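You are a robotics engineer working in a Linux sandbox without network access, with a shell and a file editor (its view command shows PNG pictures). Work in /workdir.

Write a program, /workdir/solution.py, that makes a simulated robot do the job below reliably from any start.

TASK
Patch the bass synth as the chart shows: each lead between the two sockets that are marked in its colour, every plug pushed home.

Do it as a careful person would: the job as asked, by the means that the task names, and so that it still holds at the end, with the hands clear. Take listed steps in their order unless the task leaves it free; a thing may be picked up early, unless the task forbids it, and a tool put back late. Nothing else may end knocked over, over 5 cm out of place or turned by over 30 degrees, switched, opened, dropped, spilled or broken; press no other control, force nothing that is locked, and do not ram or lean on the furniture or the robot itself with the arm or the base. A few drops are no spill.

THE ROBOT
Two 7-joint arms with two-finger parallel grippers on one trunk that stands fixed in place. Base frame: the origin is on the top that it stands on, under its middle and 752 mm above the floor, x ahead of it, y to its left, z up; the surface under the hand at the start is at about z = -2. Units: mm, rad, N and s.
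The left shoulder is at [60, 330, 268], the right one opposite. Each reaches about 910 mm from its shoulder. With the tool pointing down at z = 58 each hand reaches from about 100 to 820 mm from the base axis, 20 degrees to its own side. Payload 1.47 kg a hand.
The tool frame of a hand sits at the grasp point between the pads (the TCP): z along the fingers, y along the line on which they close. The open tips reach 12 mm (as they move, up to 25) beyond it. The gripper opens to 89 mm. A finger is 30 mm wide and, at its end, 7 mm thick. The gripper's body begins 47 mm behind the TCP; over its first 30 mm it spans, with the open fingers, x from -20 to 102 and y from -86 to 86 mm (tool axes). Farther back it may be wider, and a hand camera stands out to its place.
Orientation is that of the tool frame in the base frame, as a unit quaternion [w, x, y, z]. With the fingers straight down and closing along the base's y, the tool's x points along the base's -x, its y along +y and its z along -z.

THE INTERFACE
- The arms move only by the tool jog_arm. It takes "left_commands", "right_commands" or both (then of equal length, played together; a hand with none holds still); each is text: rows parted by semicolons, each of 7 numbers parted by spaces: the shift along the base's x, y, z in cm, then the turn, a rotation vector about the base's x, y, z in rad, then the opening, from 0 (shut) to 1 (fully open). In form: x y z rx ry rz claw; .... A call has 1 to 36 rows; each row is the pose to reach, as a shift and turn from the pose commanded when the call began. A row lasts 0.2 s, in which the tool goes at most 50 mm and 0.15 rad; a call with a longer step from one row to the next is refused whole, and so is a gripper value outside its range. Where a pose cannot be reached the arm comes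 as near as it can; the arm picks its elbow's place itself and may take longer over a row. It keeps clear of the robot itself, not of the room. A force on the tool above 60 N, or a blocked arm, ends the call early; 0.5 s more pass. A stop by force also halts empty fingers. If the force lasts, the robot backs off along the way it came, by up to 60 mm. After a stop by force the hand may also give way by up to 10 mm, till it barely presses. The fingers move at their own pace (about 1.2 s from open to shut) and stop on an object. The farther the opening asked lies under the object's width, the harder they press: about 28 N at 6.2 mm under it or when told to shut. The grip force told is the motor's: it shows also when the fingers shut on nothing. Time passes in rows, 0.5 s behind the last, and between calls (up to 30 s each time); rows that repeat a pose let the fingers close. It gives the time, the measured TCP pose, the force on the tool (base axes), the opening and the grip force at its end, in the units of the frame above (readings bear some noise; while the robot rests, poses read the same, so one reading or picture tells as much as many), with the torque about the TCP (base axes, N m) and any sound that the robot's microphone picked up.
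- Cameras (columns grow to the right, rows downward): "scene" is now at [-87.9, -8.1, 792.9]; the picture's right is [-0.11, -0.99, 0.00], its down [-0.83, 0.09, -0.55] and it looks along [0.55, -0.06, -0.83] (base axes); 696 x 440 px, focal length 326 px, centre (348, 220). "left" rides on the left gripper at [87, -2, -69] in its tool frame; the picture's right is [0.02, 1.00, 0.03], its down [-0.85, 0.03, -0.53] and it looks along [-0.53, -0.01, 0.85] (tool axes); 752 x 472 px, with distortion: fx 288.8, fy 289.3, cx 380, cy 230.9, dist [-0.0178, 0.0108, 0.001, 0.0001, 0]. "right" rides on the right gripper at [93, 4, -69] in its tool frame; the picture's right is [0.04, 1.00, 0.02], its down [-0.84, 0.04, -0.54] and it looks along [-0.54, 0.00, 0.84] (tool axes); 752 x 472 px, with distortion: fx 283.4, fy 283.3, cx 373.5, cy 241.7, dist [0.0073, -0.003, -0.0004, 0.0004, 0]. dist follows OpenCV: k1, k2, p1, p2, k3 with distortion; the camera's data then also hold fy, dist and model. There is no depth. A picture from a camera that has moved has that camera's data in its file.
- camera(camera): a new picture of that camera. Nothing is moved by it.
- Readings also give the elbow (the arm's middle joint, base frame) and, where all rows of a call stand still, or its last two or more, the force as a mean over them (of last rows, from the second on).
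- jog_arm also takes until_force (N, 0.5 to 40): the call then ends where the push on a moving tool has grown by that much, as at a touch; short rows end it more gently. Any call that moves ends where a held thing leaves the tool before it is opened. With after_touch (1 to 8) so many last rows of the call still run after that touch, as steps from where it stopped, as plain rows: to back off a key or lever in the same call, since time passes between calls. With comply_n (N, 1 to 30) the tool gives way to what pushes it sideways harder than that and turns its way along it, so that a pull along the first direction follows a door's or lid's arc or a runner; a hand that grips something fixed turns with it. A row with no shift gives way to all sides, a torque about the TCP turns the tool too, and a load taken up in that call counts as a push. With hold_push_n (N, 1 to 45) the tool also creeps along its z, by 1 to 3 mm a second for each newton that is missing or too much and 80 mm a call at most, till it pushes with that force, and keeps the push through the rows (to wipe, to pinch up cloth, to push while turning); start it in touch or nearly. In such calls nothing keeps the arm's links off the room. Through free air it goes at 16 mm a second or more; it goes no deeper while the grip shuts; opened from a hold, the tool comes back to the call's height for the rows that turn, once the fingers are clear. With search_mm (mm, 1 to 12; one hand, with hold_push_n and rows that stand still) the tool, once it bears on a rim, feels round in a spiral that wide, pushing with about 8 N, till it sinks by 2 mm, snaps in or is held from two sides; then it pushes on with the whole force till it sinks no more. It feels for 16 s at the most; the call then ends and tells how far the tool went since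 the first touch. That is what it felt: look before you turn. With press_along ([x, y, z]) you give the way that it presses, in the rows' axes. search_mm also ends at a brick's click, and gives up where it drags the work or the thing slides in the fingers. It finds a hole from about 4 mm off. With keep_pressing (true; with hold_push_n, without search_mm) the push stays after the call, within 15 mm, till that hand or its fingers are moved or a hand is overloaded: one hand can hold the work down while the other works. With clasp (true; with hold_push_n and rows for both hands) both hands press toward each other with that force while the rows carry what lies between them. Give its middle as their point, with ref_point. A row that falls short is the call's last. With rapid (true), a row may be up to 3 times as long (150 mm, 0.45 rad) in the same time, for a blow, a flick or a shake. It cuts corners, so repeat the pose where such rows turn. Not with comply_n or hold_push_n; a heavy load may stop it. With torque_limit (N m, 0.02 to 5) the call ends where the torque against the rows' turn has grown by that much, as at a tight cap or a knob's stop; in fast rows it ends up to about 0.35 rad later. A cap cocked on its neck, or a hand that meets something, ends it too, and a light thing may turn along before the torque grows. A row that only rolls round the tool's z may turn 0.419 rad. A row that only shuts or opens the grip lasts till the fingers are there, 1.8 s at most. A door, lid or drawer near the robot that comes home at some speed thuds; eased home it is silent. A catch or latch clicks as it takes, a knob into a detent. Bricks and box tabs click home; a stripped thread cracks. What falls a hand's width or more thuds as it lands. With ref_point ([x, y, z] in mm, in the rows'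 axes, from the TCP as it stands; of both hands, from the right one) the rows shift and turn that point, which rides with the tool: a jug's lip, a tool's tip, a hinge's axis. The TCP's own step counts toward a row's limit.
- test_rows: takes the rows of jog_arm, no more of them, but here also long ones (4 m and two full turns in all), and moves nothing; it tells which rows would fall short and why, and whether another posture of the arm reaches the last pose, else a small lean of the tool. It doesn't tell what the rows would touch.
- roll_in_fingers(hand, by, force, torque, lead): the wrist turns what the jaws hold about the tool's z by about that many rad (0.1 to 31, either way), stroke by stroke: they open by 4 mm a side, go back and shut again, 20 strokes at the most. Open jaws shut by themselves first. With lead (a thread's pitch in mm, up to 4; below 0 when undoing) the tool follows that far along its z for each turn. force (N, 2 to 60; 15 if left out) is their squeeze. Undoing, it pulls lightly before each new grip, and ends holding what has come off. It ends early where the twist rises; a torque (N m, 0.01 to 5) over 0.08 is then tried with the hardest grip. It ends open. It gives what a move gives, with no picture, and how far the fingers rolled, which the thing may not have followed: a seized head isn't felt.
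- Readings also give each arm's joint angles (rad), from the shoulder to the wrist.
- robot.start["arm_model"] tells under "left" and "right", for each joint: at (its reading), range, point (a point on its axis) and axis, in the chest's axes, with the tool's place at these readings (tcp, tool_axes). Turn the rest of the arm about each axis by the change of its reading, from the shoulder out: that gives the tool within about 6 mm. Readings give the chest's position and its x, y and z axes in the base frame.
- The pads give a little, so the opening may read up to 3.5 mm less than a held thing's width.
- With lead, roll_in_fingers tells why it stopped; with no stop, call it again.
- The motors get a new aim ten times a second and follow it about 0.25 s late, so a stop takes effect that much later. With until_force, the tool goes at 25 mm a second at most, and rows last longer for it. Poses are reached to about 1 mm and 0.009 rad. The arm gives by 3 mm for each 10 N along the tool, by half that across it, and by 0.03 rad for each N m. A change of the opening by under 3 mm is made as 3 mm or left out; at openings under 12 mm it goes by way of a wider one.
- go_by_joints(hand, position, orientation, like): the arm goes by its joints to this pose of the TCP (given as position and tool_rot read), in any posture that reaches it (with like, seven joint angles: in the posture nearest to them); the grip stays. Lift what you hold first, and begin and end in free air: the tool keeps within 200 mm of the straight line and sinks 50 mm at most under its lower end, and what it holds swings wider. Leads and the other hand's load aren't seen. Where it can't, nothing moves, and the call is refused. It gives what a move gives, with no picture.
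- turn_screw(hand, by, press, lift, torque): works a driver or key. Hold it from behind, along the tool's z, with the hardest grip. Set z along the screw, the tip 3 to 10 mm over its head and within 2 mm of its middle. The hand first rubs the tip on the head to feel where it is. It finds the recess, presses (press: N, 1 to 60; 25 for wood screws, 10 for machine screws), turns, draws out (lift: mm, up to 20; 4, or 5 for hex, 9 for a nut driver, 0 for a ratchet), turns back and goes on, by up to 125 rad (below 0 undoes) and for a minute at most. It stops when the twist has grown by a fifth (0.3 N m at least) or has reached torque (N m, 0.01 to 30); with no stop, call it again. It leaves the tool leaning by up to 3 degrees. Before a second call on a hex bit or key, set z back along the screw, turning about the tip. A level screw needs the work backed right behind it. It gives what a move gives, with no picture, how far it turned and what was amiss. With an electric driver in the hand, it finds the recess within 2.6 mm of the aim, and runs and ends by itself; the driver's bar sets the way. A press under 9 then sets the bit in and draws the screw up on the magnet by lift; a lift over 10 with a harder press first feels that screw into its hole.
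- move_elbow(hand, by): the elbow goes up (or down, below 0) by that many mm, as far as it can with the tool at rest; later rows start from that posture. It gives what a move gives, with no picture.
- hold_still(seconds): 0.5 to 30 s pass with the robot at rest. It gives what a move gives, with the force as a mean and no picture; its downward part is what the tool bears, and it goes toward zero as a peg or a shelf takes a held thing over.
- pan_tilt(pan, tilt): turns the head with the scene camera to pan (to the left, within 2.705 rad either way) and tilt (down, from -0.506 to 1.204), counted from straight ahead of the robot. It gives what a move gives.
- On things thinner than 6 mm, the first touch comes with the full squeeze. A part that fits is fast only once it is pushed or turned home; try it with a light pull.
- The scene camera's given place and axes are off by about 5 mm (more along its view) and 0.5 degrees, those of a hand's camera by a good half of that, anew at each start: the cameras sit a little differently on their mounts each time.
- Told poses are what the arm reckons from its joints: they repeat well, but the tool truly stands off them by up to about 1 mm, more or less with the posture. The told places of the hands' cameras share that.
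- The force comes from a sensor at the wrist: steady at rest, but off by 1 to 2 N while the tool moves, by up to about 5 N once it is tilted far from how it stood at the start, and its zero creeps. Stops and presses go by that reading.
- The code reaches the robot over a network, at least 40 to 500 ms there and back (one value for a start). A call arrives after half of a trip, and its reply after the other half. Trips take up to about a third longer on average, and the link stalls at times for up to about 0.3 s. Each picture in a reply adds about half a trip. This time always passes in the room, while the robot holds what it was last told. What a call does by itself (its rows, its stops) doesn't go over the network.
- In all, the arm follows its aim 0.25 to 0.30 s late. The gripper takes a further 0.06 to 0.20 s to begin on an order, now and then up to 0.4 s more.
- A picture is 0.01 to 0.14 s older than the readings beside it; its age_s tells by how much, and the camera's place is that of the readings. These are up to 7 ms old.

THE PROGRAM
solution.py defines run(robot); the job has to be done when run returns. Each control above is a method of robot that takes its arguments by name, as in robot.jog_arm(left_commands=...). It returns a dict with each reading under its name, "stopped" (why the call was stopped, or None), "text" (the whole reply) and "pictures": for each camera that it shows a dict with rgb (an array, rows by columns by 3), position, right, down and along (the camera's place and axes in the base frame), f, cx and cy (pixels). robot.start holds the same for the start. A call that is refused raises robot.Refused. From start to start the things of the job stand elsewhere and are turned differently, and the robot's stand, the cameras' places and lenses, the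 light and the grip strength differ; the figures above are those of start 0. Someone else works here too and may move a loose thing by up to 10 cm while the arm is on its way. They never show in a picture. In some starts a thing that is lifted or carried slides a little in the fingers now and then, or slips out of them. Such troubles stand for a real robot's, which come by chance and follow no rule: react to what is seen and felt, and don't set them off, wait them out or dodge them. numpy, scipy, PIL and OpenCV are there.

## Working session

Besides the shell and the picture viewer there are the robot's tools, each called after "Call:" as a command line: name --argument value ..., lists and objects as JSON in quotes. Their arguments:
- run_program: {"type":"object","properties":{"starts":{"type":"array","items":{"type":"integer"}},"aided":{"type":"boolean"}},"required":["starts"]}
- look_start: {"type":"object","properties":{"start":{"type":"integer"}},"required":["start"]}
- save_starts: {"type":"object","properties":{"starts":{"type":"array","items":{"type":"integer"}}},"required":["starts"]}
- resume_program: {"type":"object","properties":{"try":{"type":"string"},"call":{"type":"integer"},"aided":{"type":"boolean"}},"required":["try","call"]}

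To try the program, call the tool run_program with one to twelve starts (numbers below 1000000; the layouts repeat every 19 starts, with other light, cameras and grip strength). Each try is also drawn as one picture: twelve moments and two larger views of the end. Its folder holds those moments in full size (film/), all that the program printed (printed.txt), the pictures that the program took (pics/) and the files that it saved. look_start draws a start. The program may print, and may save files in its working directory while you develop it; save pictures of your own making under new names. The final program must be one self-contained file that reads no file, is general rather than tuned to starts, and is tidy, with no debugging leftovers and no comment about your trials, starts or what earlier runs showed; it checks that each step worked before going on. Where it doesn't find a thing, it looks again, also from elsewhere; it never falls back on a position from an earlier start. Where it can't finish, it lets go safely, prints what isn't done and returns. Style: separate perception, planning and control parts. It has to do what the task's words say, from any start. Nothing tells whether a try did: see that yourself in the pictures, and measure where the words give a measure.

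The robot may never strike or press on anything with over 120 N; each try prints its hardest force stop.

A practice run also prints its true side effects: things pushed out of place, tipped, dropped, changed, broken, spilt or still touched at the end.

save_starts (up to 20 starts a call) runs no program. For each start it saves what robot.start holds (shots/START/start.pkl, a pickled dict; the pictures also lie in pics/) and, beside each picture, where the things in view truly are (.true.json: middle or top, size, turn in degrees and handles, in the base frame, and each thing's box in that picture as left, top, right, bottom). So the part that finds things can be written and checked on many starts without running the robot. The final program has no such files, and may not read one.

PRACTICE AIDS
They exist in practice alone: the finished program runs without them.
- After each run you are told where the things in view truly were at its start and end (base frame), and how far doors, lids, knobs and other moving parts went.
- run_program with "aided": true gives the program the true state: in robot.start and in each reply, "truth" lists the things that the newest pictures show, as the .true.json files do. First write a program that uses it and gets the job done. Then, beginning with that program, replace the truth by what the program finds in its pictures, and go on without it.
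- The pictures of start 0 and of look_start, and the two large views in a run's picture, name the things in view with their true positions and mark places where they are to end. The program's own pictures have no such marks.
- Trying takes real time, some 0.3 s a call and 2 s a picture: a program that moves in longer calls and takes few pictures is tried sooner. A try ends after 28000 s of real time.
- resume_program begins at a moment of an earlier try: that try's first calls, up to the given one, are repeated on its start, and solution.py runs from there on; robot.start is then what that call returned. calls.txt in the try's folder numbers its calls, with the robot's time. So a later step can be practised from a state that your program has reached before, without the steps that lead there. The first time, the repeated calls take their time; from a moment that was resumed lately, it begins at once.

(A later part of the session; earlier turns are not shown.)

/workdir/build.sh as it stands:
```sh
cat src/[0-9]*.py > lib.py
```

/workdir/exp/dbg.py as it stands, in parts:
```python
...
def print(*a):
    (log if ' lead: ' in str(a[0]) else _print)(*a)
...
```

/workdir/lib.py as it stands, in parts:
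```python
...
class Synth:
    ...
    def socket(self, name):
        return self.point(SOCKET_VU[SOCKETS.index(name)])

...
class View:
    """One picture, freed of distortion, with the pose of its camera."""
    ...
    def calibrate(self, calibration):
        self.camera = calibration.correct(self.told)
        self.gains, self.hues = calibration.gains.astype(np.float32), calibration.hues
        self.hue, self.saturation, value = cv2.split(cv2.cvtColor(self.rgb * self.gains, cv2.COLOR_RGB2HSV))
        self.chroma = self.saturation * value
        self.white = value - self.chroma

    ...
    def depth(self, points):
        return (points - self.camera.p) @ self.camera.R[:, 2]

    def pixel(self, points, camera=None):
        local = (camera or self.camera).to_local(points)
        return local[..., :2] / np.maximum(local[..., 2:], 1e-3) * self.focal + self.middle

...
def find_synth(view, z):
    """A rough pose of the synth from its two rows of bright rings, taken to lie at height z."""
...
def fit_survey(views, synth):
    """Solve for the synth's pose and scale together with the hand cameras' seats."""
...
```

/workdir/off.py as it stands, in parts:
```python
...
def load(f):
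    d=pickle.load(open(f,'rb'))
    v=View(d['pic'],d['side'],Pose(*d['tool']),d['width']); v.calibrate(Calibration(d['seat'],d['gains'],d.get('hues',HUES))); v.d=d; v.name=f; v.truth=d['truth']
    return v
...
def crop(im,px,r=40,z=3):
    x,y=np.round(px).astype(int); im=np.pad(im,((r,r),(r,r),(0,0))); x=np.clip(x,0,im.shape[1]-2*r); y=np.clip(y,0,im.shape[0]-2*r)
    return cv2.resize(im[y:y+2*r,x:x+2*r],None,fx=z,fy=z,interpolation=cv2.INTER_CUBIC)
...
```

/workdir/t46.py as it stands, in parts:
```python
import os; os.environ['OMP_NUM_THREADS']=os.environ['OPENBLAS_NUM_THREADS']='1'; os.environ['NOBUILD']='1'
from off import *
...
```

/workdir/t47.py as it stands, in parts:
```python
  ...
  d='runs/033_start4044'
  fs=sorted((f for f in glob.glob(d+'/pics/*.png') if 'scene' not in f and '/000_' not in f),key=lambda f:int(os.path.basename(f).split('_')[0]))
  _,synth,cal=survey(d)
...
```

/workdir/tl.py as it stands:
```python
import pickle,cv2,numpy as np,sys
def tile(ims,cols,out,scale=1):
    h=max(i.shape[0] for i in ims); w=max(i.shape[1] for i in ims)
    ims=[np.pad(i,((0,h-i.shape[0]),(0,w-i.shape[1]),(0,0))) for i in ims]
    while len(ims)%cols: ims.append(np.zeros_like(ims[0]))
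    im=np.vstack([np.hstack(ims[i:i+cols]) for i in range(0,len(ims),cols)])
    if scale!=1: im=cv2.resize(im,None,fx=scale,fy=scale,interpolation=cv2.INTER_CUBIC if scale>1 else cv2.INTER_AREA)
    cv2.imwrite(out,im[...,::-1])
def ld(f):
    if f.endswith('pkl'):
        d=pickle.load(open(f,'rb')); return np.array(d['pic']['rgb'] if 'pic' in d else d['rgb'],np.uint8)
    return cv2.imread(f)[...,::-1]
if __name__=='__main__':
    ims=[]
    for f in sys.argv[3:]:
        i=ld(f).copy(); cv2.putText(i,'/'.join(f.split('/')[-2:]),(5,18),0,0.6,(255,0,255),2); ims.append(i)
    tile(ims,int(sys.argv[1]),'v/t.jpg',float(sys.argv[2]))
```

View /workdir/v/chart037.jpg

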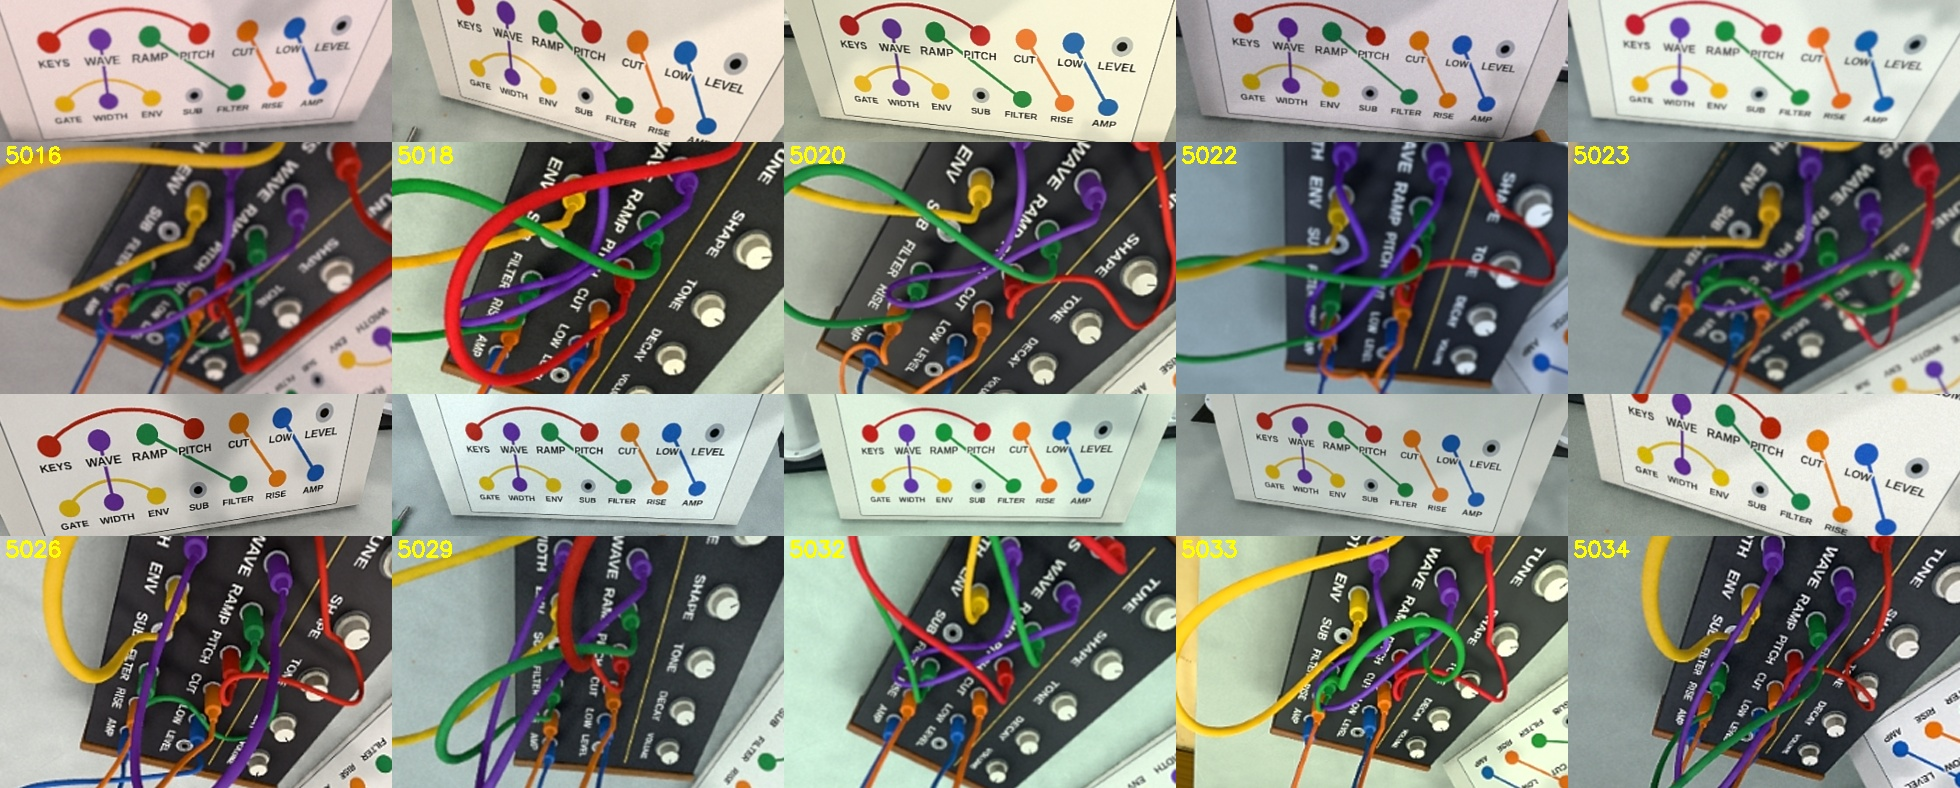

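Call:
run_program --starts '[5017,5019,5021,5024,5025,5027,5028,5030,5031,5042]'

```text
start 5017: the program ran to its end; ended at 1760 s after 727 calls; force stops 0; side effects: none; picture: runs/038_start5017/film.png
truly, at the start (base frame, mm): red patch lead middle [496.0, -439.0, -6.0]; red jack plug middle [377.0, -389.0, -2.0], turned -124.0 degrees; red jack plug middle [401.0, -354.0, -2.0], turned -127.0 degrees; yellow patch lead middle [512.0, -193.0, -6.0]; yellow jack plug middle [386.0, -224.0, -2.0], turned -88.0 degrees; yellow jack plug middle [384.0, -181.0, -2.0], turned -91.0 degrees; green patch lead middle [523.0, -294.0, -6.0]; green jack plug middle [395.0, -302.0, -2.0], turned -99.0 degrees; green jack plug middle [401.0, -259.0, -2.0], turned -101.0 degrees; blue patch lead middle [355.0, 409.0, -6.0]; blue jack plug middle [385.0, 284.0, -2.0], turned 2.0 degrees; blue jack plug middle [342.0, 282.0, -2.0], turned -1.0 degrees; orange patch lead middle [436.0, 420.0, -6.0]; orange jack plug middle [461.0, 293.0, -2.0], turned -1.0 degrees; orange jack plug middle [418.0, 293.0, -2.0], turned -3.0 degrees; purple patch lead middle [559.0, 393.0, -6.0]
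truly, at the end (base frame, mm): red patch lead middle [542.0, -18.0, 158.0]; red jack plug middle [478.0, -78.0, 57.0], turned 37.0 degrees; red jack plug middle [498.0, 39.0, 57.0], turned -56.0 degrees; yellow patch lead middle [574.0, -77.0, 167.0]; yellow jack plug middle [548.0, -10.0, 57.0], turned -67.0 degrees; yellow jack plug middle [535.0, -87.0, 57.0], turned 61.0 degrees; green patch lead middle [574.0, 10.0, 158.0]; green jack plug middle [492.0, 0.0, 57.0], turned 34.0 degrees; green jack plug middle [561.0, 68.0, 57.0], turned -85.0 degrees; blue patch lead middle [541.0, 160.0, 175.0]; blue jack plug middle [575.0, 146.0, 57.0], turned -89.0 degrees; blue jack plug middle [512.0, 117.0, 57.0], turned -52.0 degrees; orange patch lead middle [534.0, 152.0, 95.0]; orange jack plug middle [568.0, 107.0, 57.0], turned -85.0 degrees; orange jack plug middle [505.0, 78.0, 57.0], turned -44.0 degrees; purple patch lead middle [540.0, 9.0, 112.0]
All leads are patched.

start 5019: the program ran to its end; ended at 1583 s after 801 calls; force stops 0; side effects: none; picture: runs/038_start5019/film.png
truly, at the start (base frame, mm): red patch lead middle [535.0, -410.0, 3.0]; red jack plug middle [431.0, -488.0, 6.0], turned -65.0 degrees; red jack plug middle [412.0, -450.0, 6.0], turned -67.0 degrees; yellow patch lead middle [538.0, -265.0, 5.0]; yellow jack plug middle [411.0, -292.0, 6.0], turned -92.0 degrees; yellow jack plug middle [411.0, -249.0, 6.0], turned -93.0 degrees; green patch lead middle [538.0, -315.0, 3.0]; green jack plug middle [429.0, -385.0, 6.0], turned -68.0 degrees; green jack plug middle [414.0, -348.0, 6.0], turned -68.0 degrees; blue patch lead middle [376.0, 340.0, 4.0]; blue jack plug middle [364.0, 211.0, 6.0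], turned -16.0 degrees; blue jack plug middle [324.0, 222.0, 6.0], turned -17.0 degrees; orange patch lead middle [410.0, 335.0, 4.0]; orange jack plug middle [450.0, 211.0, 6.0], turned 6.0 degrees; orange jack plug middle [410.0, 207.0, 6.0], turned 6.0 degrees; purple patch lead middle [535.0, 353.0, 3.0]
truly, at the end (base frame, mm): red patch lead middle [539.0, -106.0, 178.0]; red jack plug middle [520.0, -24.0, 68.0], turned -45.0 degrees; red jack plug middle [519.0, -146.0, 67.0], turned 18.0 degrees; yellow patch lead middle [587.0, -130.0, 187.0]; yellow jack plug middle [578.0, -65.0, 67.0], turned -57.0 degrees; yellow jack plug middle [578.0, -146.0, 67.0], turned 33.0 degrees; green patch lead middle [560.0, -62.0, 169.0]; green jack plug middle [578.0, 17.0, 67.0], turned -42.0 degrees; green jack plug middle [519.0, -65.0, 67.0], turned 30.0 degrees; blue patch lead middle [582.0, 68.0, 178.0]; blue jack plug middle [578.0, 98.0, 67.0], turned 67.0 degrees; blue jack plug middle [519.0, 57.0, 67.0], turned 148.0 degrees; orange patch lead middle [577.0, 31.0, 189.0]; orange jack plug middle [519.0, 17.0, 67.0], turned -28.0 degrees; orange jack plug middle [578.0, 57.0, 67.0], turned -89.0 degrees; purple patch lead middle [567.0, -100.0, 191.0]
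All leads are patched.

start 5021: the program ran to its end; ended at 1525 s after 775 calls; force stops 0; side effects: none; picture: runs/038_start5021/film.png
truly, at the start (base frame, mm): red patch lead middle [554.0, -383.0, 4.0]; red jack plug middle [450.0, -460.0, 6.0], turned -62.0 degrees; red jack plug middle [431.0, -425.0, 6.0], turned -62.0 degrees; yellow patch lead middle [557.0, -276.0, 2.0]; yellow jack plug middle [426.0, -280.0, 6.0], turned -101.0 degrees; yellow jack plug middle [433.0, -239.0, 6.0], turned -103.0 degrees; green patch lead middle [555.0, -336.0, 5.0]; green jack plug middle [429.0, -373.0, 6.0], turned -86.0 degrees; green jack plug middle [426.0, -332.0, 6.0], turned -86.0 degrees; blue patch lead middle [321.0, 317.0, 2.0]; blue jack plug middle [373.0, 195.0, 6.0], turned 5.0 degrees; blue jack plug middle [330.0, 192.0, 6.0], turned 2.0 degrees; orange patch lead middle [404.0, 355.0, 2.0]; orange jack plug middle [443.0, 231.0, 6.0], turned 5.0 degrees; orange jack plug middle [402.0, 226.0, 6.0], turned 3.0 degrees; purple patch lead middle [456.0, 312.0, 7.0]
truly, at the end (base frame, mm): red patch lead middle [473.0, -88.0, 103.0]; red jack plug middle [519.0, -31.0, 69.0], turned -12.0 degrees; red jack plug middle [523.0, -156.0, 69.0], turned 29.0 degrees; yellow patch lead middle [602.0, -135.0, 188.0]; yellow jack plug middle [580.0, -71.0, 70.0], turned -53.0 degrees; yellow jack plug middle [583.0, -154.0, 69.0], turned 41.0 degrees; green patch lead middle [510.0, -3.0, 87.0]; green jack plug middle [578.0, 12.0, 69.0], turned -78.0 degrees; green jack plug middle [520.0, -73.0, 69.0], turned -8.0 degrees; blue patch lead middle [572.0, 83.0, 192.0]; blue jack plug middle [516.0, 52.0, 69.0], turned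 -44.0 degrees; blue jack plug middle [575.0, 95.0, 69.0], turned -108.0 degrees; orange patch lead middle [564.0, 35.0, 195.0]; orange jack plug middle [517.0, 10.0, 69.0], turned -44.0 degrees; orange jack plug middle [576.0, 54.0, 69.0], turned -84.0 degrees; purple patch lead middle [567.0, -105.0, 194.0]
All leads are patched.

start 5024: the program ran to its end; ended at 1567 s after 748 calls; force stops 0; side effects: none; picture: runs/038_start5024/film.png
truly, at the start (base frame, mm): red patch lead middle [549.0, -287.0, 3.0]; red jack plug middle [420.0, -290.0, 6.0], turned -101.0 degrees; red jack plug middle [428.0, -249.0, 6.0], turned -102.0 degrees; yellow patch lead middle [575.0, -89.0, 3.0]; yellow jack plug middle [447.0, -98.0, 6.0], turned -98.0 degrees; yellow jack plug middle [453.0, -57.0, 6.0], turned -100.0 degrees; green patch lead middle [543.0, -166.0, 3.0]; green jack plug middle [416.0, -186.0, 6.0], turned -93.0 degrees; green jack plug middle [419.0, -144.0, 6.0], turned -95.0 degrees; blue patch lead middle [368.0, 547.0, 2.0]; blue jack plug middle [373.0, 419.0, 6.0], turned -9.0 degrees; blue jack plug middle [331.0, 425.0, 6.0], turned -12.0 degrees; orange patch lead middle [417.0, 537.0, 5.0]; orange jack plug middle [452.0, 414.0, 6.0], turned 4.0 degrees; orange jack plug middle [412.0, 411.0, 6.0], turned 4.0 degrees; purple patch lead middle [622.0, 493.0, 3.0]
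truly, at the end (base frame, mm): red patch lead middle [498.0, 80.0, 171.0]; red jack plug middle [446.0, 37.0, 64.0], turned 36.0 degrees; red jack plug middle [462.0, 152.0, 64.0], turned -55.0 degrees; yellow patch lead middle [516.0, 63.0, 188.0]; yellow jack plug middle [512.0, 106.0, 64.0], turned -65.0 degrees; yellow jack plug middle [501.0, 30.0, 64.0], turned 53.0 degrees; green patch lead middle [542.0, 128.0, 161.0]; green jack plug middle [457.0, 114.0, 64.0], turned 31.0 degrees; green jack plug middle [523.0, 182.0, 64.0], turned -66.0 degrees; blue patch lead middle [505.0, 273.0, 182.0]; blue jack plug middle [534.0, 258.0, 64.0], turned -86.0 degrees; blue jack plug middle [473.0, 228.0, 66.0], turned -55.0 degrees; orange patch lead middle [470.0, 223.0, 108.0]; orange jack plug middle [528.0, 220.0, 64.0], turned -96.0 degrees; orange jack plug middle [468.0, 190.0, 64.0], turned 9.0 degrees; purple patch lead middle [506.0, 126.0, 117.0]
All leads are patched.

start 5025: the program ran to its end; ended at 1712 s after 789 calls; force stops 0; side effects: none; picture: runs/038_start5025/film.png
truly, at the start (base frame, mm): red patch lead middle [425.0, -356.0, 0.0]; red jack plug middle [313.0, -419.0, 3.0], turned -69.0 degrees; red jack plug middle [298.0, -382.0, 3.0], turned -69.0 degrees; yellow patch lead middle [506.0, -272.0, 1.0]; yellow jack plug middle [381.0, -236.0, 3.0], turned -121.0 degrees; yellow jack plug middle [402.0, -200.0, 3.0], turned -122.0 degrees; green patch lead middle [520.0, -319.0, 1.0]; green jack plug middle [392.0, -328.0, 3.0], turned -98.0 degrees; green jack plug middle [396.0, -290.0, 3.0], turned -96.0 degrees; blue patch lead middle [350.0, 341.0, 0.0]; blue jack plug middle [401.0, 223.0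, 3.0], turned 12.0 degrees; blue jack plug middle [360.0, 214.0, 3.0], turned 9.0 degrees; orange patch lead middle [471.0, 388.0, 0.0]; orange jack plug middle [484.0, 260.0, 3.0], turned -6.0 degrees; orange jack plug middle [443.0, 264.0, 3.0], turned -7.0 degrees; purple patch lead middle [553.0, 380.0, 0.0]
truly, at the end (base frame, mm): red patch lead middle [545.0, -87.0, 171.0]; red jack plug middle [522.0, -12.0, 63.0], turned -19.0 degrees; red jack plug middle [503.0, -129.0, 63.0], turned 33.0 degrees; yellow patch lead middle [577.0, -124.0, 182.0]; yellow jack plug middle [572.0, -60.0, 63.0], turned -64.0 degrees; yellow jack plug middle [560.0, -138.0, 63.0], turned 64.0 degrees; green patch lead middle [588.0, -43.0, 171.0]; green jack plug middle [516.0, -51.0, 63.0], turned 26.0 degrees; green jack plug middle [584.0, 18.0, 63.0], turned -64.0 degrees; blue patch lead middle [584.0, 81.0, 186.0]; blue jack plug middle [534.0, 66.0, 63.0], turned -52.0 degrees; blue jack plug middle [597.0, 96.0, 63.0], turned -90.0 degrees; orange patch lead middle [579.0, 41.0, 186.0]; orange jack plug middle [528.0, 27.0, 63.0], turned -53.0 degrees; orange jack plug middle [591.0, 57.0, 63.0], turned -88.0 degrees; purple patch lead middle [566.0, -41.0, 116.0]
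All leads are patched.

start 5027: the program ran to its end; ended at 1463 s after 718 calls; force stops 0; side effects: none; picture: runs/038_start5027/film.png
truly, at the start (base frame, mm): red patch lead middle [543.0, -577.0, -5.0]; red jack plug middle [416.0, -574.0, -1.0], turned -103.0 degrees; red jack plug middle [425.0, -534.0, -1.0], turned -105.0 degrees; yellow patch lead middle [513.0, -379.0, -5.0]; yellow jack plug middle [387.0, -393.0, -1.0], turned -96.0 degrees; yellow jack plug middle [391.0, -352.0, -1.0], turned -97.0 degrees; green patch lead middle [487.0, -447.0, -4.0]; green jack plug middle [361.0, -467.0, -1.0], turned -93.0 degrees; green jack plug middle [363.0, -425.0, -1.0], turned -94.0 degrees; blue patch lead middle [362.0, 190.0, -5.0]; blue jack plug middle [384.0, 64.0, -1.0], turned -2.0 degrees; blue jack plug middle [342.0, 66.0, -1.0], turned -4.0 degrees; orange patch lead middle [445.0, 240.0, -4.0]; orange jack plug middle [459.0, 114.0, -1.0], turned -4.0 degrees; orange jack plug middle [418.0, 116.0, -1.0], turned -6.0 degrees; purple patch lead middle [509.0, 214.0, -4.0]
truly, at the end (base frame, mm): red patch lead middle [462.0, -248.0, 159.0]; red jack plug middle [447.0, -162.0, 55.0], turned -55.0 degrees; red jack plug middle [427.0, -273.0, 55.0], turned 21.0 degrees; yellow patch lead middle [508.0, -299.0, 134.0]; yellow jack plug middle [494.0, -208.0, 55.0], turned -58.0 degrees; yellow jack plug middle [481.0, -283.0, 55.0], turned 5.0 degrees; green patch lead middle [477.0, -217.0, 149.0]; green jack plug middle [507.0, -134.0, 55.0], turned -87.0 degrees; green jack plug middle [440.0, -199.0, 55.0], turned 11.0 degrees; blue patch lead middle [504.0, -68.0, 179.0]; blue jack plug middle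 [460.0, -88.0, 55.0], turned -51.0 degrees; blue jack plug middle [520.0, -60.0, 56.0], turned -99.0 degrees; orange patch lead middle [495.0, -108.0, 177.0]; orange jack plug middle [453.0, -125.0, 55.0], turned -62.0 degrees; orange jack plug middle [513.0, -97.0, 55.0], turned -89.0 degrees; purple patch lead middle [430.0, -279.0, 90.0]
All leads are patched.

start 5028: the program ran to its end; ended at 1628 s after 757 calls; force stops 0; side effects: none; picture: runs/038_start5028/film.png
truly, at the start (base frame, mm): red patch lead middle [442.0, -427.0, -5.0]; red jack plug middle [317.0, -385.0, -1.0], turned -120.0 degrees; red jack plug middle [337.0, -349.0, -1.0], turned -122.0 degrees; yellow patch lead middle [545.0, -226.0, -5.0]; yellow jack plug middle [414.0, -236.0, -1.0], turned -96.0 degrees; yellow jack plug middle [418.0, -194.0, -1.0], turned -99.0 degrees; green patch lead middle [505.0, -289.0, -4.0]; green jack plug middle [375.0, -308.0, -1.0], turned -93.0 degrees; green jack plug middle [377.0, -266.0, -1.0], turned -94.0 degrees; blue patch lead middle [359.0, 388.0, -5.0]; blue jack plug middle [395.0, 261.0, -1.0], turned 5.0 degrees; blue jack plug middle [352.0, 257.0, -1.0], turned 2.0 degrees; orange patch lead middle [457.0, 412.0, -5.0]; orange jack plug middle [474.0, 281.0, -1.0], turned -3.0 degrees; orange jack plug middle [433.0, 283.0, -1.0], turned -6.0 degrees; purple patch lead middle [634.0, 411.0, -5.0]
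truly, at the end (base frame, mm): red patch lead middle [567.0, -71.0, 175.0]; red jack plug middle [518.0, -120.0, 63.0], turned 33.0 degrees; red jack plug middle [531.0, 8.0, 63.0], turned -53.0 degrees; yellow patch lead middle [576.0, -90.0, 190.0]; yellow jack plug middle [589.0, -42.0, 63.0], turned -59.0 degrees; yellow jack plug middle [579.0, -127.0, 63.0], turned 37.0 degrees; green patch lead middle [612.0, -24.0, 161.0]; green jack plug middle [527.0, -35.0, 63.0], turned 31.0 degrees; green jack plug middle [598.0, 43.0, 63.0], turned -81.0 degrees; blue patch lead middle [591.0, 112.0, 190.0]; blue jack plug middle [541.0, 93.0, 63.0], turned -51.0 degrees; blue jack plug middle [608.0, 129.0, 63.0], turned -86.0 degrees; orange patch lead middle [587.0, 69.0, 190.0]; orange jack plug middle [536.0, 50.0, 63.0], turned -50.0 degrees; orange jack plug middle [603.0, 86.0, 63.0], turned -86.0 degrees; purple patch lead middle [574.0, -26.0, 123.0]
All leads are patched.

start 5030: the program ran to its end; ended at 1492 s after 732 calls; force stops 0; side effects: none; picture: runs/038_start5030/film.png
truly, at the start (base frame, mm): red patch lead middle [455.0, -397.0, 2.0]; red jack plug middle [329.0, -369.0, 6.0], turned -114.0 degrees; red jack plug middle [346.0, -332.0, 6.0], turned -115.0 degrees; yellow patch lead middle [577.0, -183.0, 4.0]; yellow jack plug middle [451.0, -208.0, 6.0], turned -91.0 degrees; yellow jack plug middle [452.0, -167.0, 6.0], turned -92.0 degrees; green patch lead middle [487.0, -165.0, 2.0]; green jack plug middle [363.0, -198.0, 6.0], turned -87.0 degrees; green jack plug middle [361.0, -156.0, 6.0], turned -88.0 degrees; blue patch lead middle [368.0, 459.0, 2.0]; blue jack plug middle [380.0, 331.0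, 6.0], turned -7.0 degrees; blue jack plug middle [339.0, 336.0, 6.0], turned -8.0 degrees; orange patch lead middle [437.0, 436.0, 3.0]; orange jack plug middle [461.0, 310.0, 6.0], turned -1.0 degrees; orange jack plug middle [420.0, 311.0, 6.0], turned -2.0 degrees; purple patch lead middle [570.0, 447.0, 2.0]
truly, at the end (base frame, mm): red patch lead middle [542.0, 22.0, 175.0]; red jack plug middle [496.0, -39.0, 63.0], turned 37.0 degrees; red jack plug middle [507.0, 75.0, 63.0], turned -51.0 degrees; yellow patch lead middle [594.0, -4.0, 177.0]; yellow jack plug middle [551.0, -44.0, 63.0], turned 17.0 degrees; yellow jack plug middle [558.0, 32.0, 63.0], turned -48.0 degrees; green patch lead middle [508.0, 72.0, 99.0]; green jack plug middle [565.0, 108.0, 63.0], turned -53.0 degrees; green jack plug middle [503.0, 37.0, 63.0], turned 47.0 degrees; blue patch lead middle [564.0, 167.0, 185.0]; blue jack plug middle [514.0, 151.0, 63.0], turned -49.0 degrees; blue jack plug middle [572.0, 183.0, 63.0], turned -80.0 degrees; orange patch lead middle [559.0, 132.0, 185.0]; orange jack plug middle [510.0, 113.0, 63.0], turned -36.0 degrees; orange jack plug middle [569.0, 145.0, 63.0], turned -87.0 degrees; purple patch lead middle [548.0, 55.0, 134.0]
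All leads are patched.

start 5031: the program ran to its end; ended at 1520 s after 717 calls; force stops 0; side effects: none; picture: runs/038_start5031/film.png
truly, at the start (base frame, mm): red patch lead middle [538.0, -371.0, -2.0]; red jack plug middle [434.0, -445.0, 0.0], turned -68.0 degrees; red jack plug middle [418.0, -407.0, 0.0], turned -68.0 degrees; yellow patch lead middle [512.0, -244.0, -4.0]; yellow jack plug middle [386.0, -259.0, 0.0], turned -95.0 degrees; yellow jack plug middle [389.0, -218.0, 0.0], turned -97.0 degrees; green patch lead middle [553.0, -308.0, -2.0]; green jack plug middle [434.0, -354.0, 0.0], turned -81.0 degrees; green jack plug middle [428.0, -314.0, 0.0], turned -81.0 degrees; blue patch lead middle [301.0, 295.0, -4.0]; blue jack plug middle [361.0, 182.0, 0.0], turned 16.0 degrees; blue jack plug middle [320.0, 170.0, 0.0], turned 14.0 degrees; orange patch lead middle [398.0, 362.0, -4.0]; orange jack plug middle [435.0, 240.0, 0.0], turned 5.0 degrees; orange jack plug middle [392.0, 236.0, 0.0], turned 3.0 degrees; purple patch lead middle [549.0, 352.0, -4.0]
truly, at the end (base frame, mm): red patch lead middle [556.0, -77.0, 166.0]; red jack plug middle [530.0, -1.0, 56.0], turned -40.0 degrees; red jack plug middle [537.0, -114.0, 56.0], turned 24.0 degrees; yellow patch lead middle [615.0, -94.0, 170.0]; yellow jack plug middle [587.0, -35.0, 56.0], turned -50.0 degrees; yellow jack plug middle [591.0, -110.0, 56.0], turned 56.0 degrees; green patch lead middle [563.0, -39.0, 161.0]; green jack plug middle [582.0, 40.0, 56.0], turned -74.0 degrees; green jack plug middle [532.0, -39.0, 56.0], turned 16.0 degrees; blue patch lead middle [561.0, 106.0, 179.0]; blue jack plug middle [525.0, 73.0, 56.0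], turned -41.0 degrees; blue jack plug middle [577.0, 114.0, 56.0], turned -82.0 degrees; orange patch lead middle [573.0, 60.0, 178.0]; orange jack plug middle [528.0, 36.0, 56.0], turned -40.0 degrees; orange jack plug middle [579.0, 77.0, 56.0], turned -82.0 degrees; purple patch lead middle [582.0, -66.0, 176.0]
All leads are patched.

start 5042: the program ran to its end; ended at 1718 s after 776 calls; force stops 0; side effects: none; picture: runs/038_start5042/film.png
truly, at the start (base frame, mm): red patch lead middle [447.0, -612.0, 3.0]; red jack plug middle [324.0, -568.0, 7.0], turned -121.0 degrees; red jack plug middle [346.0, -532.0, 7.0], turned -124.0 degrees; yellow patch lead middle [459.0, -415.0, 3.0]; yellow jack plug middle [337.0, -371.0, 7.0], turned -123.0 degrees; yellow jack plug middle [357.0, -335.0, 7.0], turned -123.0 degrees; green patch lead middle [524.0, -460.0, 5.0]; green jack plug middle [405.0, -472.0, 7.0], turned -99.0 degrees; green jack plug middle [388.0, -455.0, 7.0], turned -86.0 degrees; blue patch lead middle [395.0, 244.0, 3.0]; blue jack plug middle [410.0, 115.0, 7.0], turned -5.0 degrees; blue jack plug middle [368.0, 118.0, 7.0], turned -7.0 degrees; orange patch lead middle [463.0, 239.0, 3.0]; orange jack plug middle [477.0, 109.0, 7.0], turned -5.0 degrees; orange jack plug middle [435.0, 113.0, 7.0], turned -8.0 degrees; purple patch lead middle [561.0, 257.0, 3.0]
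truly, at the end (base frame, mm): red patch lead middle [471.0, -171.0, 105.0]; red jack plug middle [518.0, -129.0, 69.0], turned -51.0 degrees; red jack plug middle [509.0, -252.0, 69.0], turned -3.0 degrees; yellow patch lead middle [631.0, -210.0, 168.0]; yellow jack plug middle [569.0, -257.0, 69.0], turned 30.0 degrees; yellow jack plug middle [575.0, -174.0, 69.0], turned -34.0 degrees; green patch lead middle [553.0, -178.0, 167.0]; green jack plug middle [581.0, -92.0, 69.0], turned -82.0 degrees; green jack plug middle [515.0, -170.0, 69.0], turned 6.0 degrees; blue patch lead middle [570.0, -22.0, 195.0]; blue jack plug middle [524.0, -46.0, 69.0], turned -49.0 degrees; blue jack plug middle [587.0, -10.0, 69.0], turned -91.0 degrees; orange patch lead middle [569.0, -66.0, 195.0]; orange jack plug middle [521.0, -88.0, 69.0], turned -49.0 degrees; orange jack plug middle [584.0, -51.0, 69.0], turned -85.0 degrees; purple patch lead middle [561.0, -157.0, 120.0]
All leads are patched.
```

```bash
cd /workdir; ls runs/038_start5024; head -5 runs/038_start5024/calls.txt | cut -c1-300; wc -l runs/038_start5024/calls.txt; sed -n 480,620p runs/038_start5024/calls.txt | cut -c1-170
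```

```text
calls.txt
film
film.png
pics
printed.txt
solution.py
1 1.9 s go_by_joints
2 3.5 s go_by_joints
3 3.6 s camera
4 5.1 s go_by_joints
5 5.2 s camera
748 runs/038_start5024/calls.txt
480 1000.6 s jog_arm
481 1002.4 s jog_arm
482 1003.5 s jog_arm
483 1004.6 s jog_arm
484 1005.7 s jog_arm
485 1006.6 s jog_arm
486 1007.6 s jog_arm
487 1008.5 s jog_arm
488 1009.6 s jog_arm
489 1010.7 s jog_arm
490 1011.6 s jog_arm
491 1012.7 s jog_arm
492 1013.6 s jog_arm
493 1014.5 s jog_arm
494 1016.1 s jog_arm
495 1018.4 s jog_arm
496 1018.5 s camera
497 1019.9 s jog_arm
498 1021.0 s jog_arm
499 1022.1 s jog_arm
500 1023.2 s jog_arm
501 1024.3 s jog_arm
502 1025.3 s jog_arm
503 1026.4 s jog_arm
504 1027.5 s jog_arm
505 1028.8 s jog_arm
506 1030.4 s jog_arm
507 1038.3 s jog_arm
508 1040.4 s jog_arm
509 1042.8 s go_by_joints
510 1045.1 s go_by_joints
511 1045.2 s camera
512 1046.8 s go_by_joints
513 1047.0 s camera
514 1049.9 s jog_arm
515 1051.9 s go_by_joints
516 1053.8 s go_by_joints
517 1055.9 s go_by_joints
518 1059.8 s jog_arm
519 1060.0 s camera
520 1062.0 s jog_arm
521 1063.5 s jog_arm
522 1067.3 s jog_arm
523 1068.2 s jog_arm
524 1069.9 s jog_arm
525 1075.6 s jog_arm
526 1087.7 s jog_arm
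527 1089.3 s go_by_joints
528 1102.8 s jog_arm
529 1123.9 s jog_arm
530 1126.5 s jog_arm
531 1128.4 s go_by_joints
532 1130.8 s go_by_joints
533 1131.0 s camera
534 1132.7 s jog_arm
535 1132.9 s camera
536 1135.4 s jog_arm
537 1135.5 s camera
538 1138.0 s jog_arm
539 1141.3 s jog_arm
540 1141.5 s camera
541 1143.3 s jog_arm
542 1143.5 s camera
543 1143.8 s camera
544 1149.3 s jog_arm
545 1150.6 s go_by_joints
546 1156.3 s jog_arm
547 1157.6 s go_by_joints
548 1163.5 s jog_arm
549 1169.2 s jog_arm
550 1169.4 s camera
551 1176.5 s jog_arm
552 1178.0 s jog_arm
553 1179.0 s jog_arm
554 1180.1 s jog_arm
555 1181.2 s jog_arm
556 1182.3 s jog_arm
557 1183.4 s jog_arm
558 1184.4 s jog_arm
559 1185.7 s jog_arm
560 1186.8 s jog_arm
561 1187.9 s jog_arm
562 1189.1 s jog_arm
563 1190.2 s jog_arm
564 1191.2 s jog_arm
565 1192.8 s jog_arm
566 1193.8 s jog_arm
567 1194.9 s jog_arm
568 1196.0 s jog_arm
569 1197.1 s jog_arm
570 1198.1 s jog_arm
571 1199.2 s jog_arm
572 1200.3 s jog_arm
573 1201.4 s jog_arm
574 1202.5 s jog_arm
575 1203.4 s jog_arm
576 1204.6 s jog_arm
577 1205.5 s jog_arm
578 1205.7 s camera
579 1207.1 s jog_arm
580 1208.2 s jog_arm
581 1209.3 s jog_arm
582 1210.4 s jog_arm
583 1211.5 s jog_arm
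584 1212.6 s jog_arm
585 1213.7 s jog_arm
586 1214.7 s jog_arm
587 1216.0 s jog_arm
588 1217.1 s jog_arm
589 1218.6 s jog_arm
590 1227.7 s jog_arm
591 1230.3 s go_by_joints
592 1232.3 s go_by_joints
593 1239.7 s jog_arm
594 1245.9 s jog_arm
595 1250.8 s jog_arm
596 1254.0 s jog_arm
597 1254.2 s camera
598 1261.3 s jog_arm
599 1262.8 s jog_arm
600 1263.9 s jog_arm
601 1264.9 s jog_arm
602 1266.0 s jog_arm
603 1267.1 s jog_arm
604 1268.2 s jog_arm
605 1269.3 s jog_arm
606 1270.4 s jog_arm
607 1271.4 s jog_arm
608 1272.5 s jog_arm
609 1273.6 s jog_arm
610 1274.5 s jog_arm
611 1275.8 s jog_arm
612 1276.8 s jog_arm
613 1277.0 s camera
614 1278.4 s jog_arm
615 1279.5 s jog_arm
616 1280.6 s jog_arm
617 1281.7 s jog_arm
618 1282.7 s jog_arm
619 1283.8 s jog_arm
620 1284.9 s jog_arm
```

```bash
cd /workdir && ls runs/038_start5024/pics | grep png | tail -42 | tr '\n' ' '; cat > t51.py <<'E'
import os; os.environ['OMP_NUM_THREADS']=os.environ['OPENBLAS_NUM_THREADS']='1'; os.environ['NOBUILD']='1'
from off import *
def pic(f):
    j=json.load(open(f[:-3]+'json')); j['rgb']=cv2.imread(f)[...,::-1]
    return View(j,f.split('_')[-1][:-4])
d='runs/038_start5024'
fs=sorted((f for f in glob.glob(d+'/pics/*.png') if 'scene' not in f and '/000_' not in f),key=lambda f:int(os.path.basename(f).split('_')[0]))
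first=[pic(f) for f in fs[:12]]
synth,cal=fit_survey(first[2:],next(filter(None,(find_synth(v,62) for v in first[2:]))))
print(synth); ims=[]
for f in fs[-30:]:
    v=pic(f); v.calibrate(cal[v.side]); p=synth.socket((0,5))+10*Z; px=v.pixel(p)
    if v.depth(p)>0 and 10<px[0]<742 and 10<px[1]<462 and v.depth(p)<420:
        r=int(32*v.focal[0]/v.depth(p)); im=cv2.resize(crop(v.rgb,px,r,1),(380,380),interpolation=cv2.INTER_CUBIC); cv2.putText(im,os.path.basename(f),(5,20),0,.6,(255,255,0),2); ims.append(im)
while len(ims)%5: ims.append(0*ims[0])
cv2.imwrite('v/t.jpg',np.vstack([np.hstack(ims[i:i+5]) for i in range(0,len(ims),5)])[...,::-1])
E
python3 t51.py
```

```text
439_right.png 441_right.png 443_right.png 446_right.png 448_right.png 449_left.png 452_right.png 480_right.png 500_left.png 548_left.png 564_left.png 566_left.png 572_left.png 587_right.png 589_right.png 591_right.png 594_right.png 596_right.png 597_left.png 605_right.png 633_right.png 653_left.png 669_left.png 689_right.png 691_right.png 696_right.png 712_left.png 714_left.png 716_left.png 719_left.png 721_left.png 722_right.png 725_left.png 739_left.png 758_right.png 775_right.png 793_left.png 795_left.png 797_left.png 802_right.png 804_right.png 806_right.png Synth(origin=array([489.8, 147.7,  59.5]), yaw=np.float64(-8.292283422064306), scale=np.float64(0.9585501041400245))
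```

View /workdir/v/t.jpg

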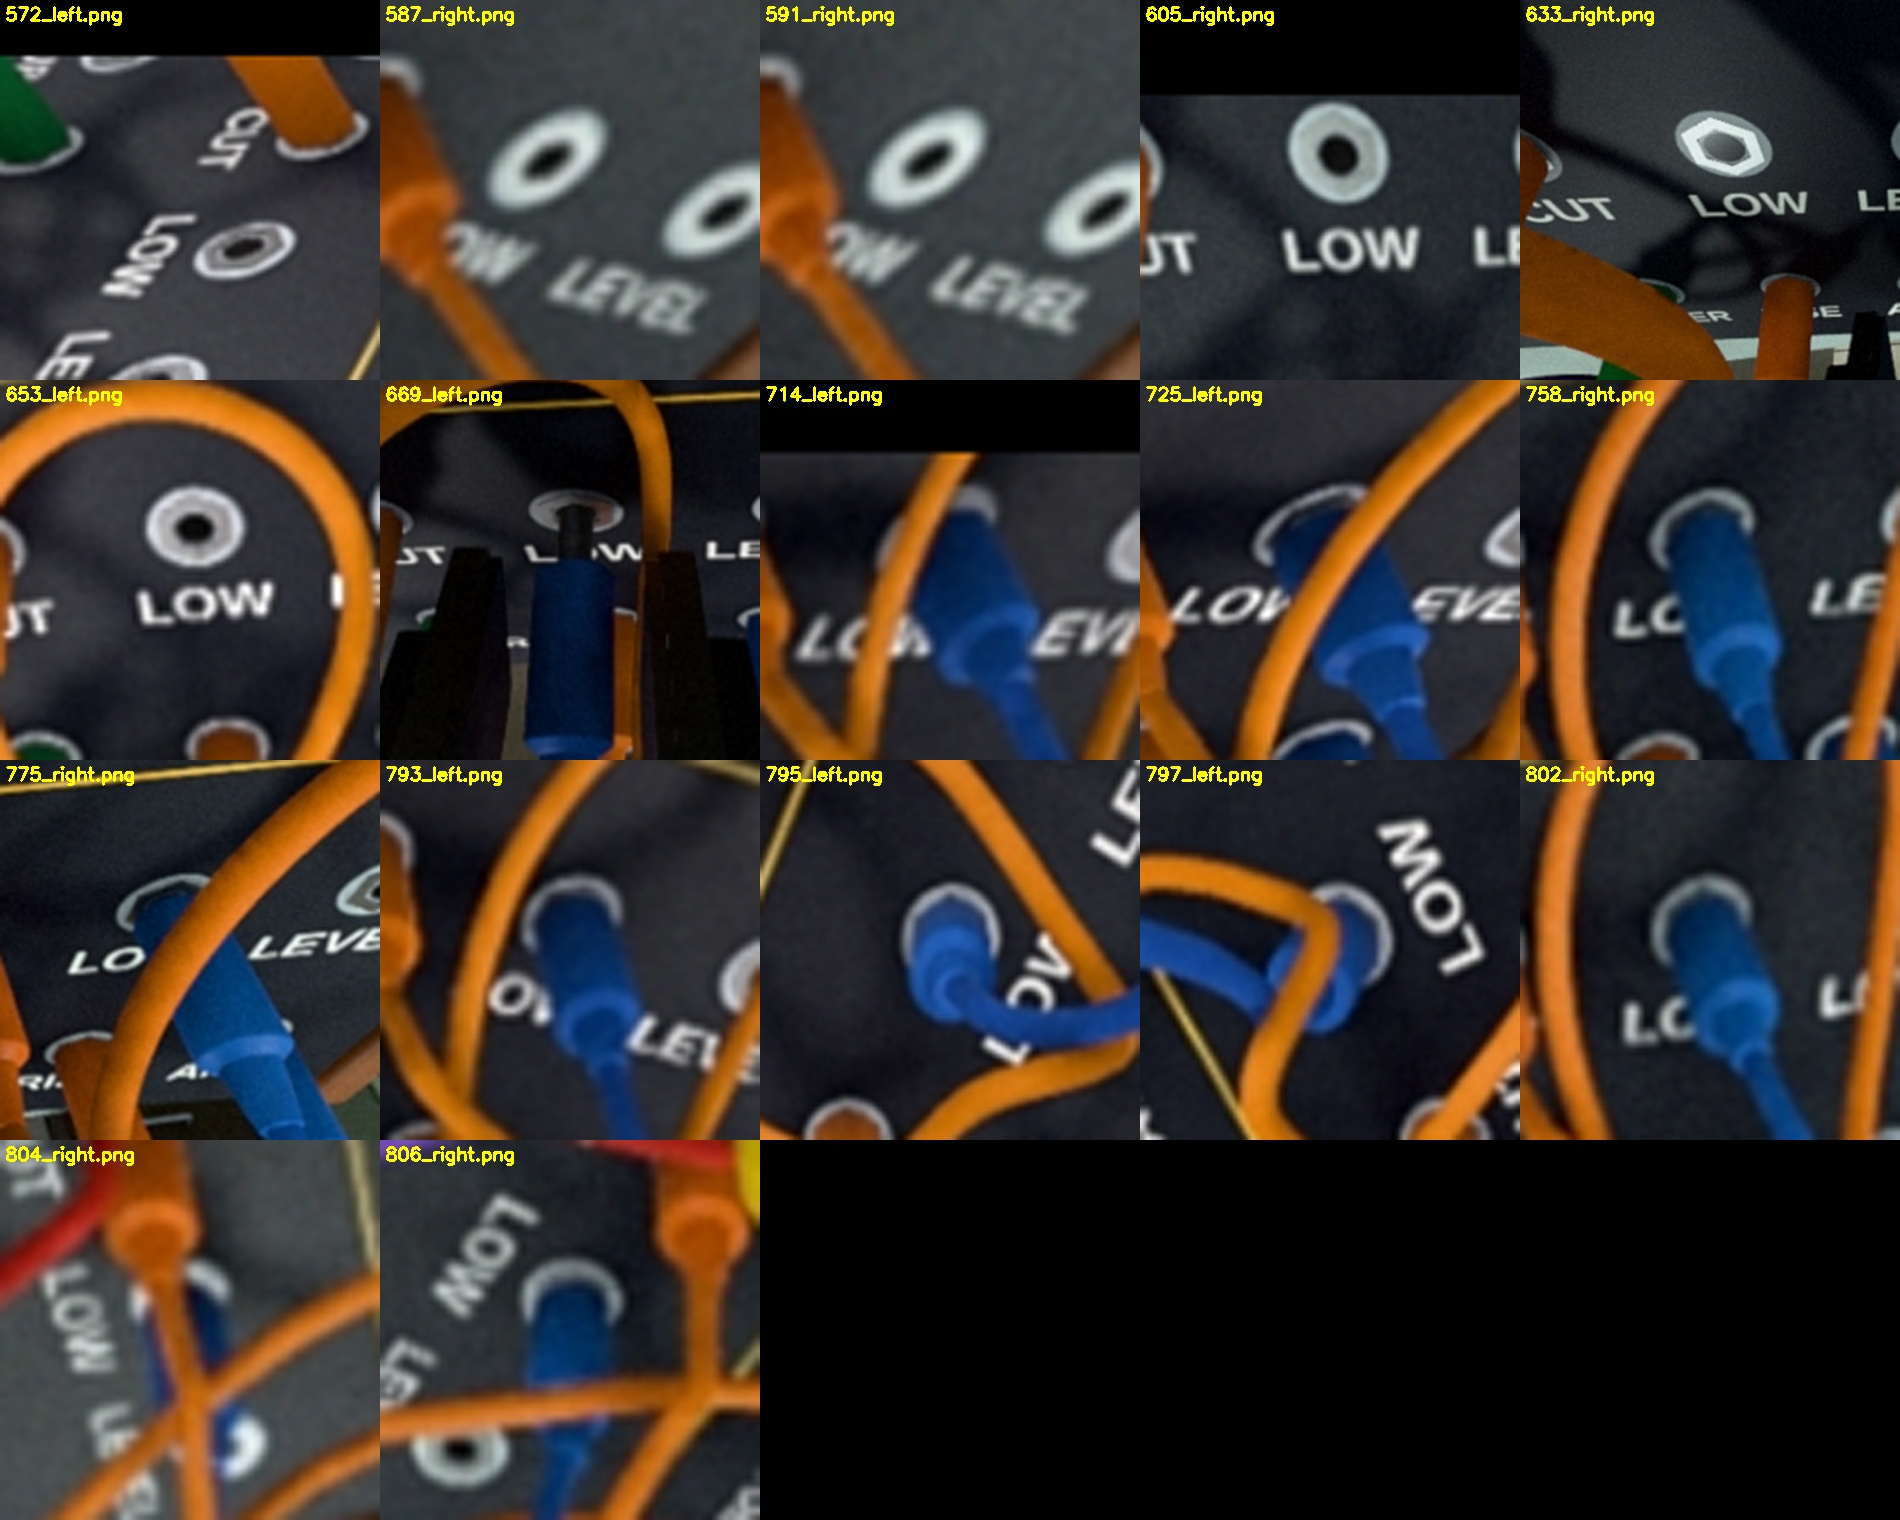

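```bash
cd /workdir && sed -n 608,630p runs/038_start5024/calls.txt; grep -n "def push_seat" -A22 lib.py; grep -n "^def seat" -A8 lib.py; grep -n "PUSH_SEAT\|CATCH_SEAT" lib.py; grep -n "^def hand_on" -A14 lib.py; ls exp; cat lg.py; ls -d runs/03[0-4]*/log.txt runs/02[6-9]*/log.txt | tr '\n' ' '
```

```text
608 1272.5 s jog_arm
609 1273.6 s jog_arm
610 1274.5 s jog_arm
611 1275.8 s jog_arm
612 1276.8 s jog_arm
613 1277.0 s camera
614 1278.4 s jog_arm
615 1279.5 s jog_arm
616 1280.6 s jog_arm
617 1281.7 s jog_arm
618 1282.7 s jog_arm
619 1283.8 s jog_arm
620 1284.9 s jog_arm
621 1286.0 s jog_arm
622 1287.1 s jog_arm
623 1288.2 s jog_arm
624 1289.3 s jog_arm
625 1290.5 s jog_arm
626 1292.5 s jog_arm
627 1294.3 s jog_arm
628 1302.2 s jog_arm
629 1304.1 s go_by_joints
630 1306.7 s jog_arm
1259:    def push_seat(self, q, socket, facing):
1260-        """The most upright grip in which the arm, from that posture, gets the plug home without stretching."""
1261-        seats = [seat(lean, 13) for lean in (70, 66, 62, 59)]
1262-        poses = [hand_on(self.world.synth.upright(socket, 0), held, facing) for held in seats]
1263-        q, reached = self.kinematics.solve(poses, np.tile(q, (len(seats), 1)), 10, relax=False)
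1264-        room = np.array([self.world.room(pose, socket) for pose in poses])
1265-        cost = ~reached + ramp(q[:, 3], 1, 0.6) + ramp(self.arm_clearance(q)[0], 15, -15) + ramp(room, 2, -2)
1266-        return seats[np.argmin(cost + 0.1 * np.arange(len(seats)))]
1267-
1268-    def crossings(self, held, pose, socket):
1269-        """Past the front of the lead's other plug to its far side: that way round, the cord is not twisted."""
1270-        other = self.world.synth.socket(self.world.chart.partner(socket))
1271-        attitudes = (pose.R, attitude(-60 * self.sign, 45), attitude(-80 * self.sign, 30))
1272-        return self.courses([([Pose(other + [ahead, -self.sign * past, 290] - R @ held.centre, R)], -past / 50, None)
1273-                             for ahead, past, R in itertools.product((100, 140), (20, 60), attitudes)])
1274-
1275-    def reaches(self, socket):
1276-        """With empty fingers to the plug that stands in the socket, from its side."""
1277-        def way_in(pose, swivel):
1278-            return [self.world.clear_of_cords(pose.shifted(20 * behind(pose)).swivelled(swivel), -pose.R[:, 2])]
1279-
1280-        return self._at_socket(seat(64, 13), socket, way_in)
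1281-
1093:def seat(lean, depth):
1094-    """A plug in the tool's frame, its pin `lean` degrees from x toward z and its axis `depth` within the fingers."""
1095-    cos, sin = np.cos(np.radians(lean)), np.sin(np.radians(lean))
1096-    axis, inward = np.array([cos, 0, sin]), np.array([sin, 0, -cos]) * np.sign(cos)
1097-    corner = np.array([-FINGER_HALF * np.sign(round(inward[0], 3)), 0, fingertip(0)])
1098-    return Plug(corner + depth * inward + 1.5 * axis, axis)
1099-
1100-
1101-def hand_on(plug, held, facing, roll=0.0):
1157:PICK_SEAT, CATCH_SEAT, PUSH_SEAT = seat(60, 6), seat(56, 12), seat(70, 13)
1159:CATCH_SEATS = [CATCH_SEAT, seat(54, 10), seat(52.5, 8)]
1215:        upright = hand_on(Plug(spot, -Z), CATCH_SEAT, self.world.synth.yaw + 180 + 20 * self.sign)
1231:            pushed = hand_on(synth.upright(socket, 0), PUSH_SEAT, facing)
1241:            turned, catch = (hand_on(Plug(spot, -Z), CATCH_SEAT, azimuth(behind(pose)) + swivel - self.sign * aside)
1247:        return self._at_socket(CATCH_SEAT, socket, way_in, margin=3.5, asides=range(-42, 31, 6))
1744:            for held in CATCH_SEATS:
1863:        down = arm.travel(arm.planner.insertions(CATCH_SEAT, socket), self.world.tether(socket)).poses
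1101:def hand_on(plug, held, facing, roll=0.0):
1102-    """The tool's pose in which the plug sits as `held`, with the camera's side toward `facing`."""
1103-    across = turn(plug.axis, roll) @ heading(facing - 90)
1104-    across = unit(across - (across @ plug.axis) * plug.axis)
1105-    R = np.c_[plug.axis, across, np.cross(plug.axis, across)] @ np.c_[held.axis, Y, np.cross(held.axis, Y)].T
1106-    return Pose(plug.centre - R @ held.centre, R)
1107-
1108-
1109-def hand_round(plug, held, facing):
1110-    """Like hand_on, for a hanging plug; where its cord bends toward the hand's back, the hand is canted to miss it."""
1111-    way = heading(facing)
1112-    cant = np.copysign(14 * (plug.axis @ way > 0.025), plug.axis @ np.cross(Z, way))
1113-    return hand_on(replace(plug, axis=turn(way, cant) @ plug.axis), held, facing)
1114-
1115-
cam.py
dbg.py
e0.py
e1.py
e10.py
e11.py
e12.py
e13.py
e14.py
e2.py
e3.py
e4.py
e5.py
e6.py
e7.py
e8.py
e9.py
lib0.py
import sys,re,numpy as np
# condensed: setbacks, synth moves, large forces
for d in sys.argv[1:]:
    print('##',d); last=None; n='0'
    for l in open(d+'/log.txt'):
        l=l.rstrip()
        m=re.match(r'#(\d+) ([\d.]+)?',l)
        if m: n=m.group(1)
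        if l.startswith('====='): print(l,n)
        elif '!! next_step' in l or '!! step' in l: print('  ',n,l.strip().replace('next_step ',''))
        elif '> locate' in l:
            v=np.array([float(x) for x in re.findall(r'-?\d+\.\d*',l)])
            if last is None or np.linalg.norm(v[:2]-last[:2])>4 or abs(v[3]-last[3])>1.5: print('  ',n,'synth',v.tolist())
            last=v
        elif m and ' F [' in l and 'push_home' not in l and 'sink' not in l and 'feel_for' not in l:
            f=np.array(eval(re.search(r' F (\[.*?\])',l).group(1)))
            if np.linalg.norm(f)>6.5 or 'heard' in l or 'left the' in l: print('  ',l[:60],f,l[l.find("['"):][:80] if "['" in l else '')
runs/030_start3004/log.txt runs/030_start3006/log.txt runs/030_start3008/log.txt runs/030_start3011/log.txt runs/030_start3012/log.txt runs/030_start3020/log.txt runs/031_start3010/log.txt runs/031_start3011/log.txt runs/031_start3012/log.txt runs/031_start3013/log.txt runs/031_start3019/log.txt ls: cannot access 'runs/02[6-9]*/log.txt': No such file or directory
```

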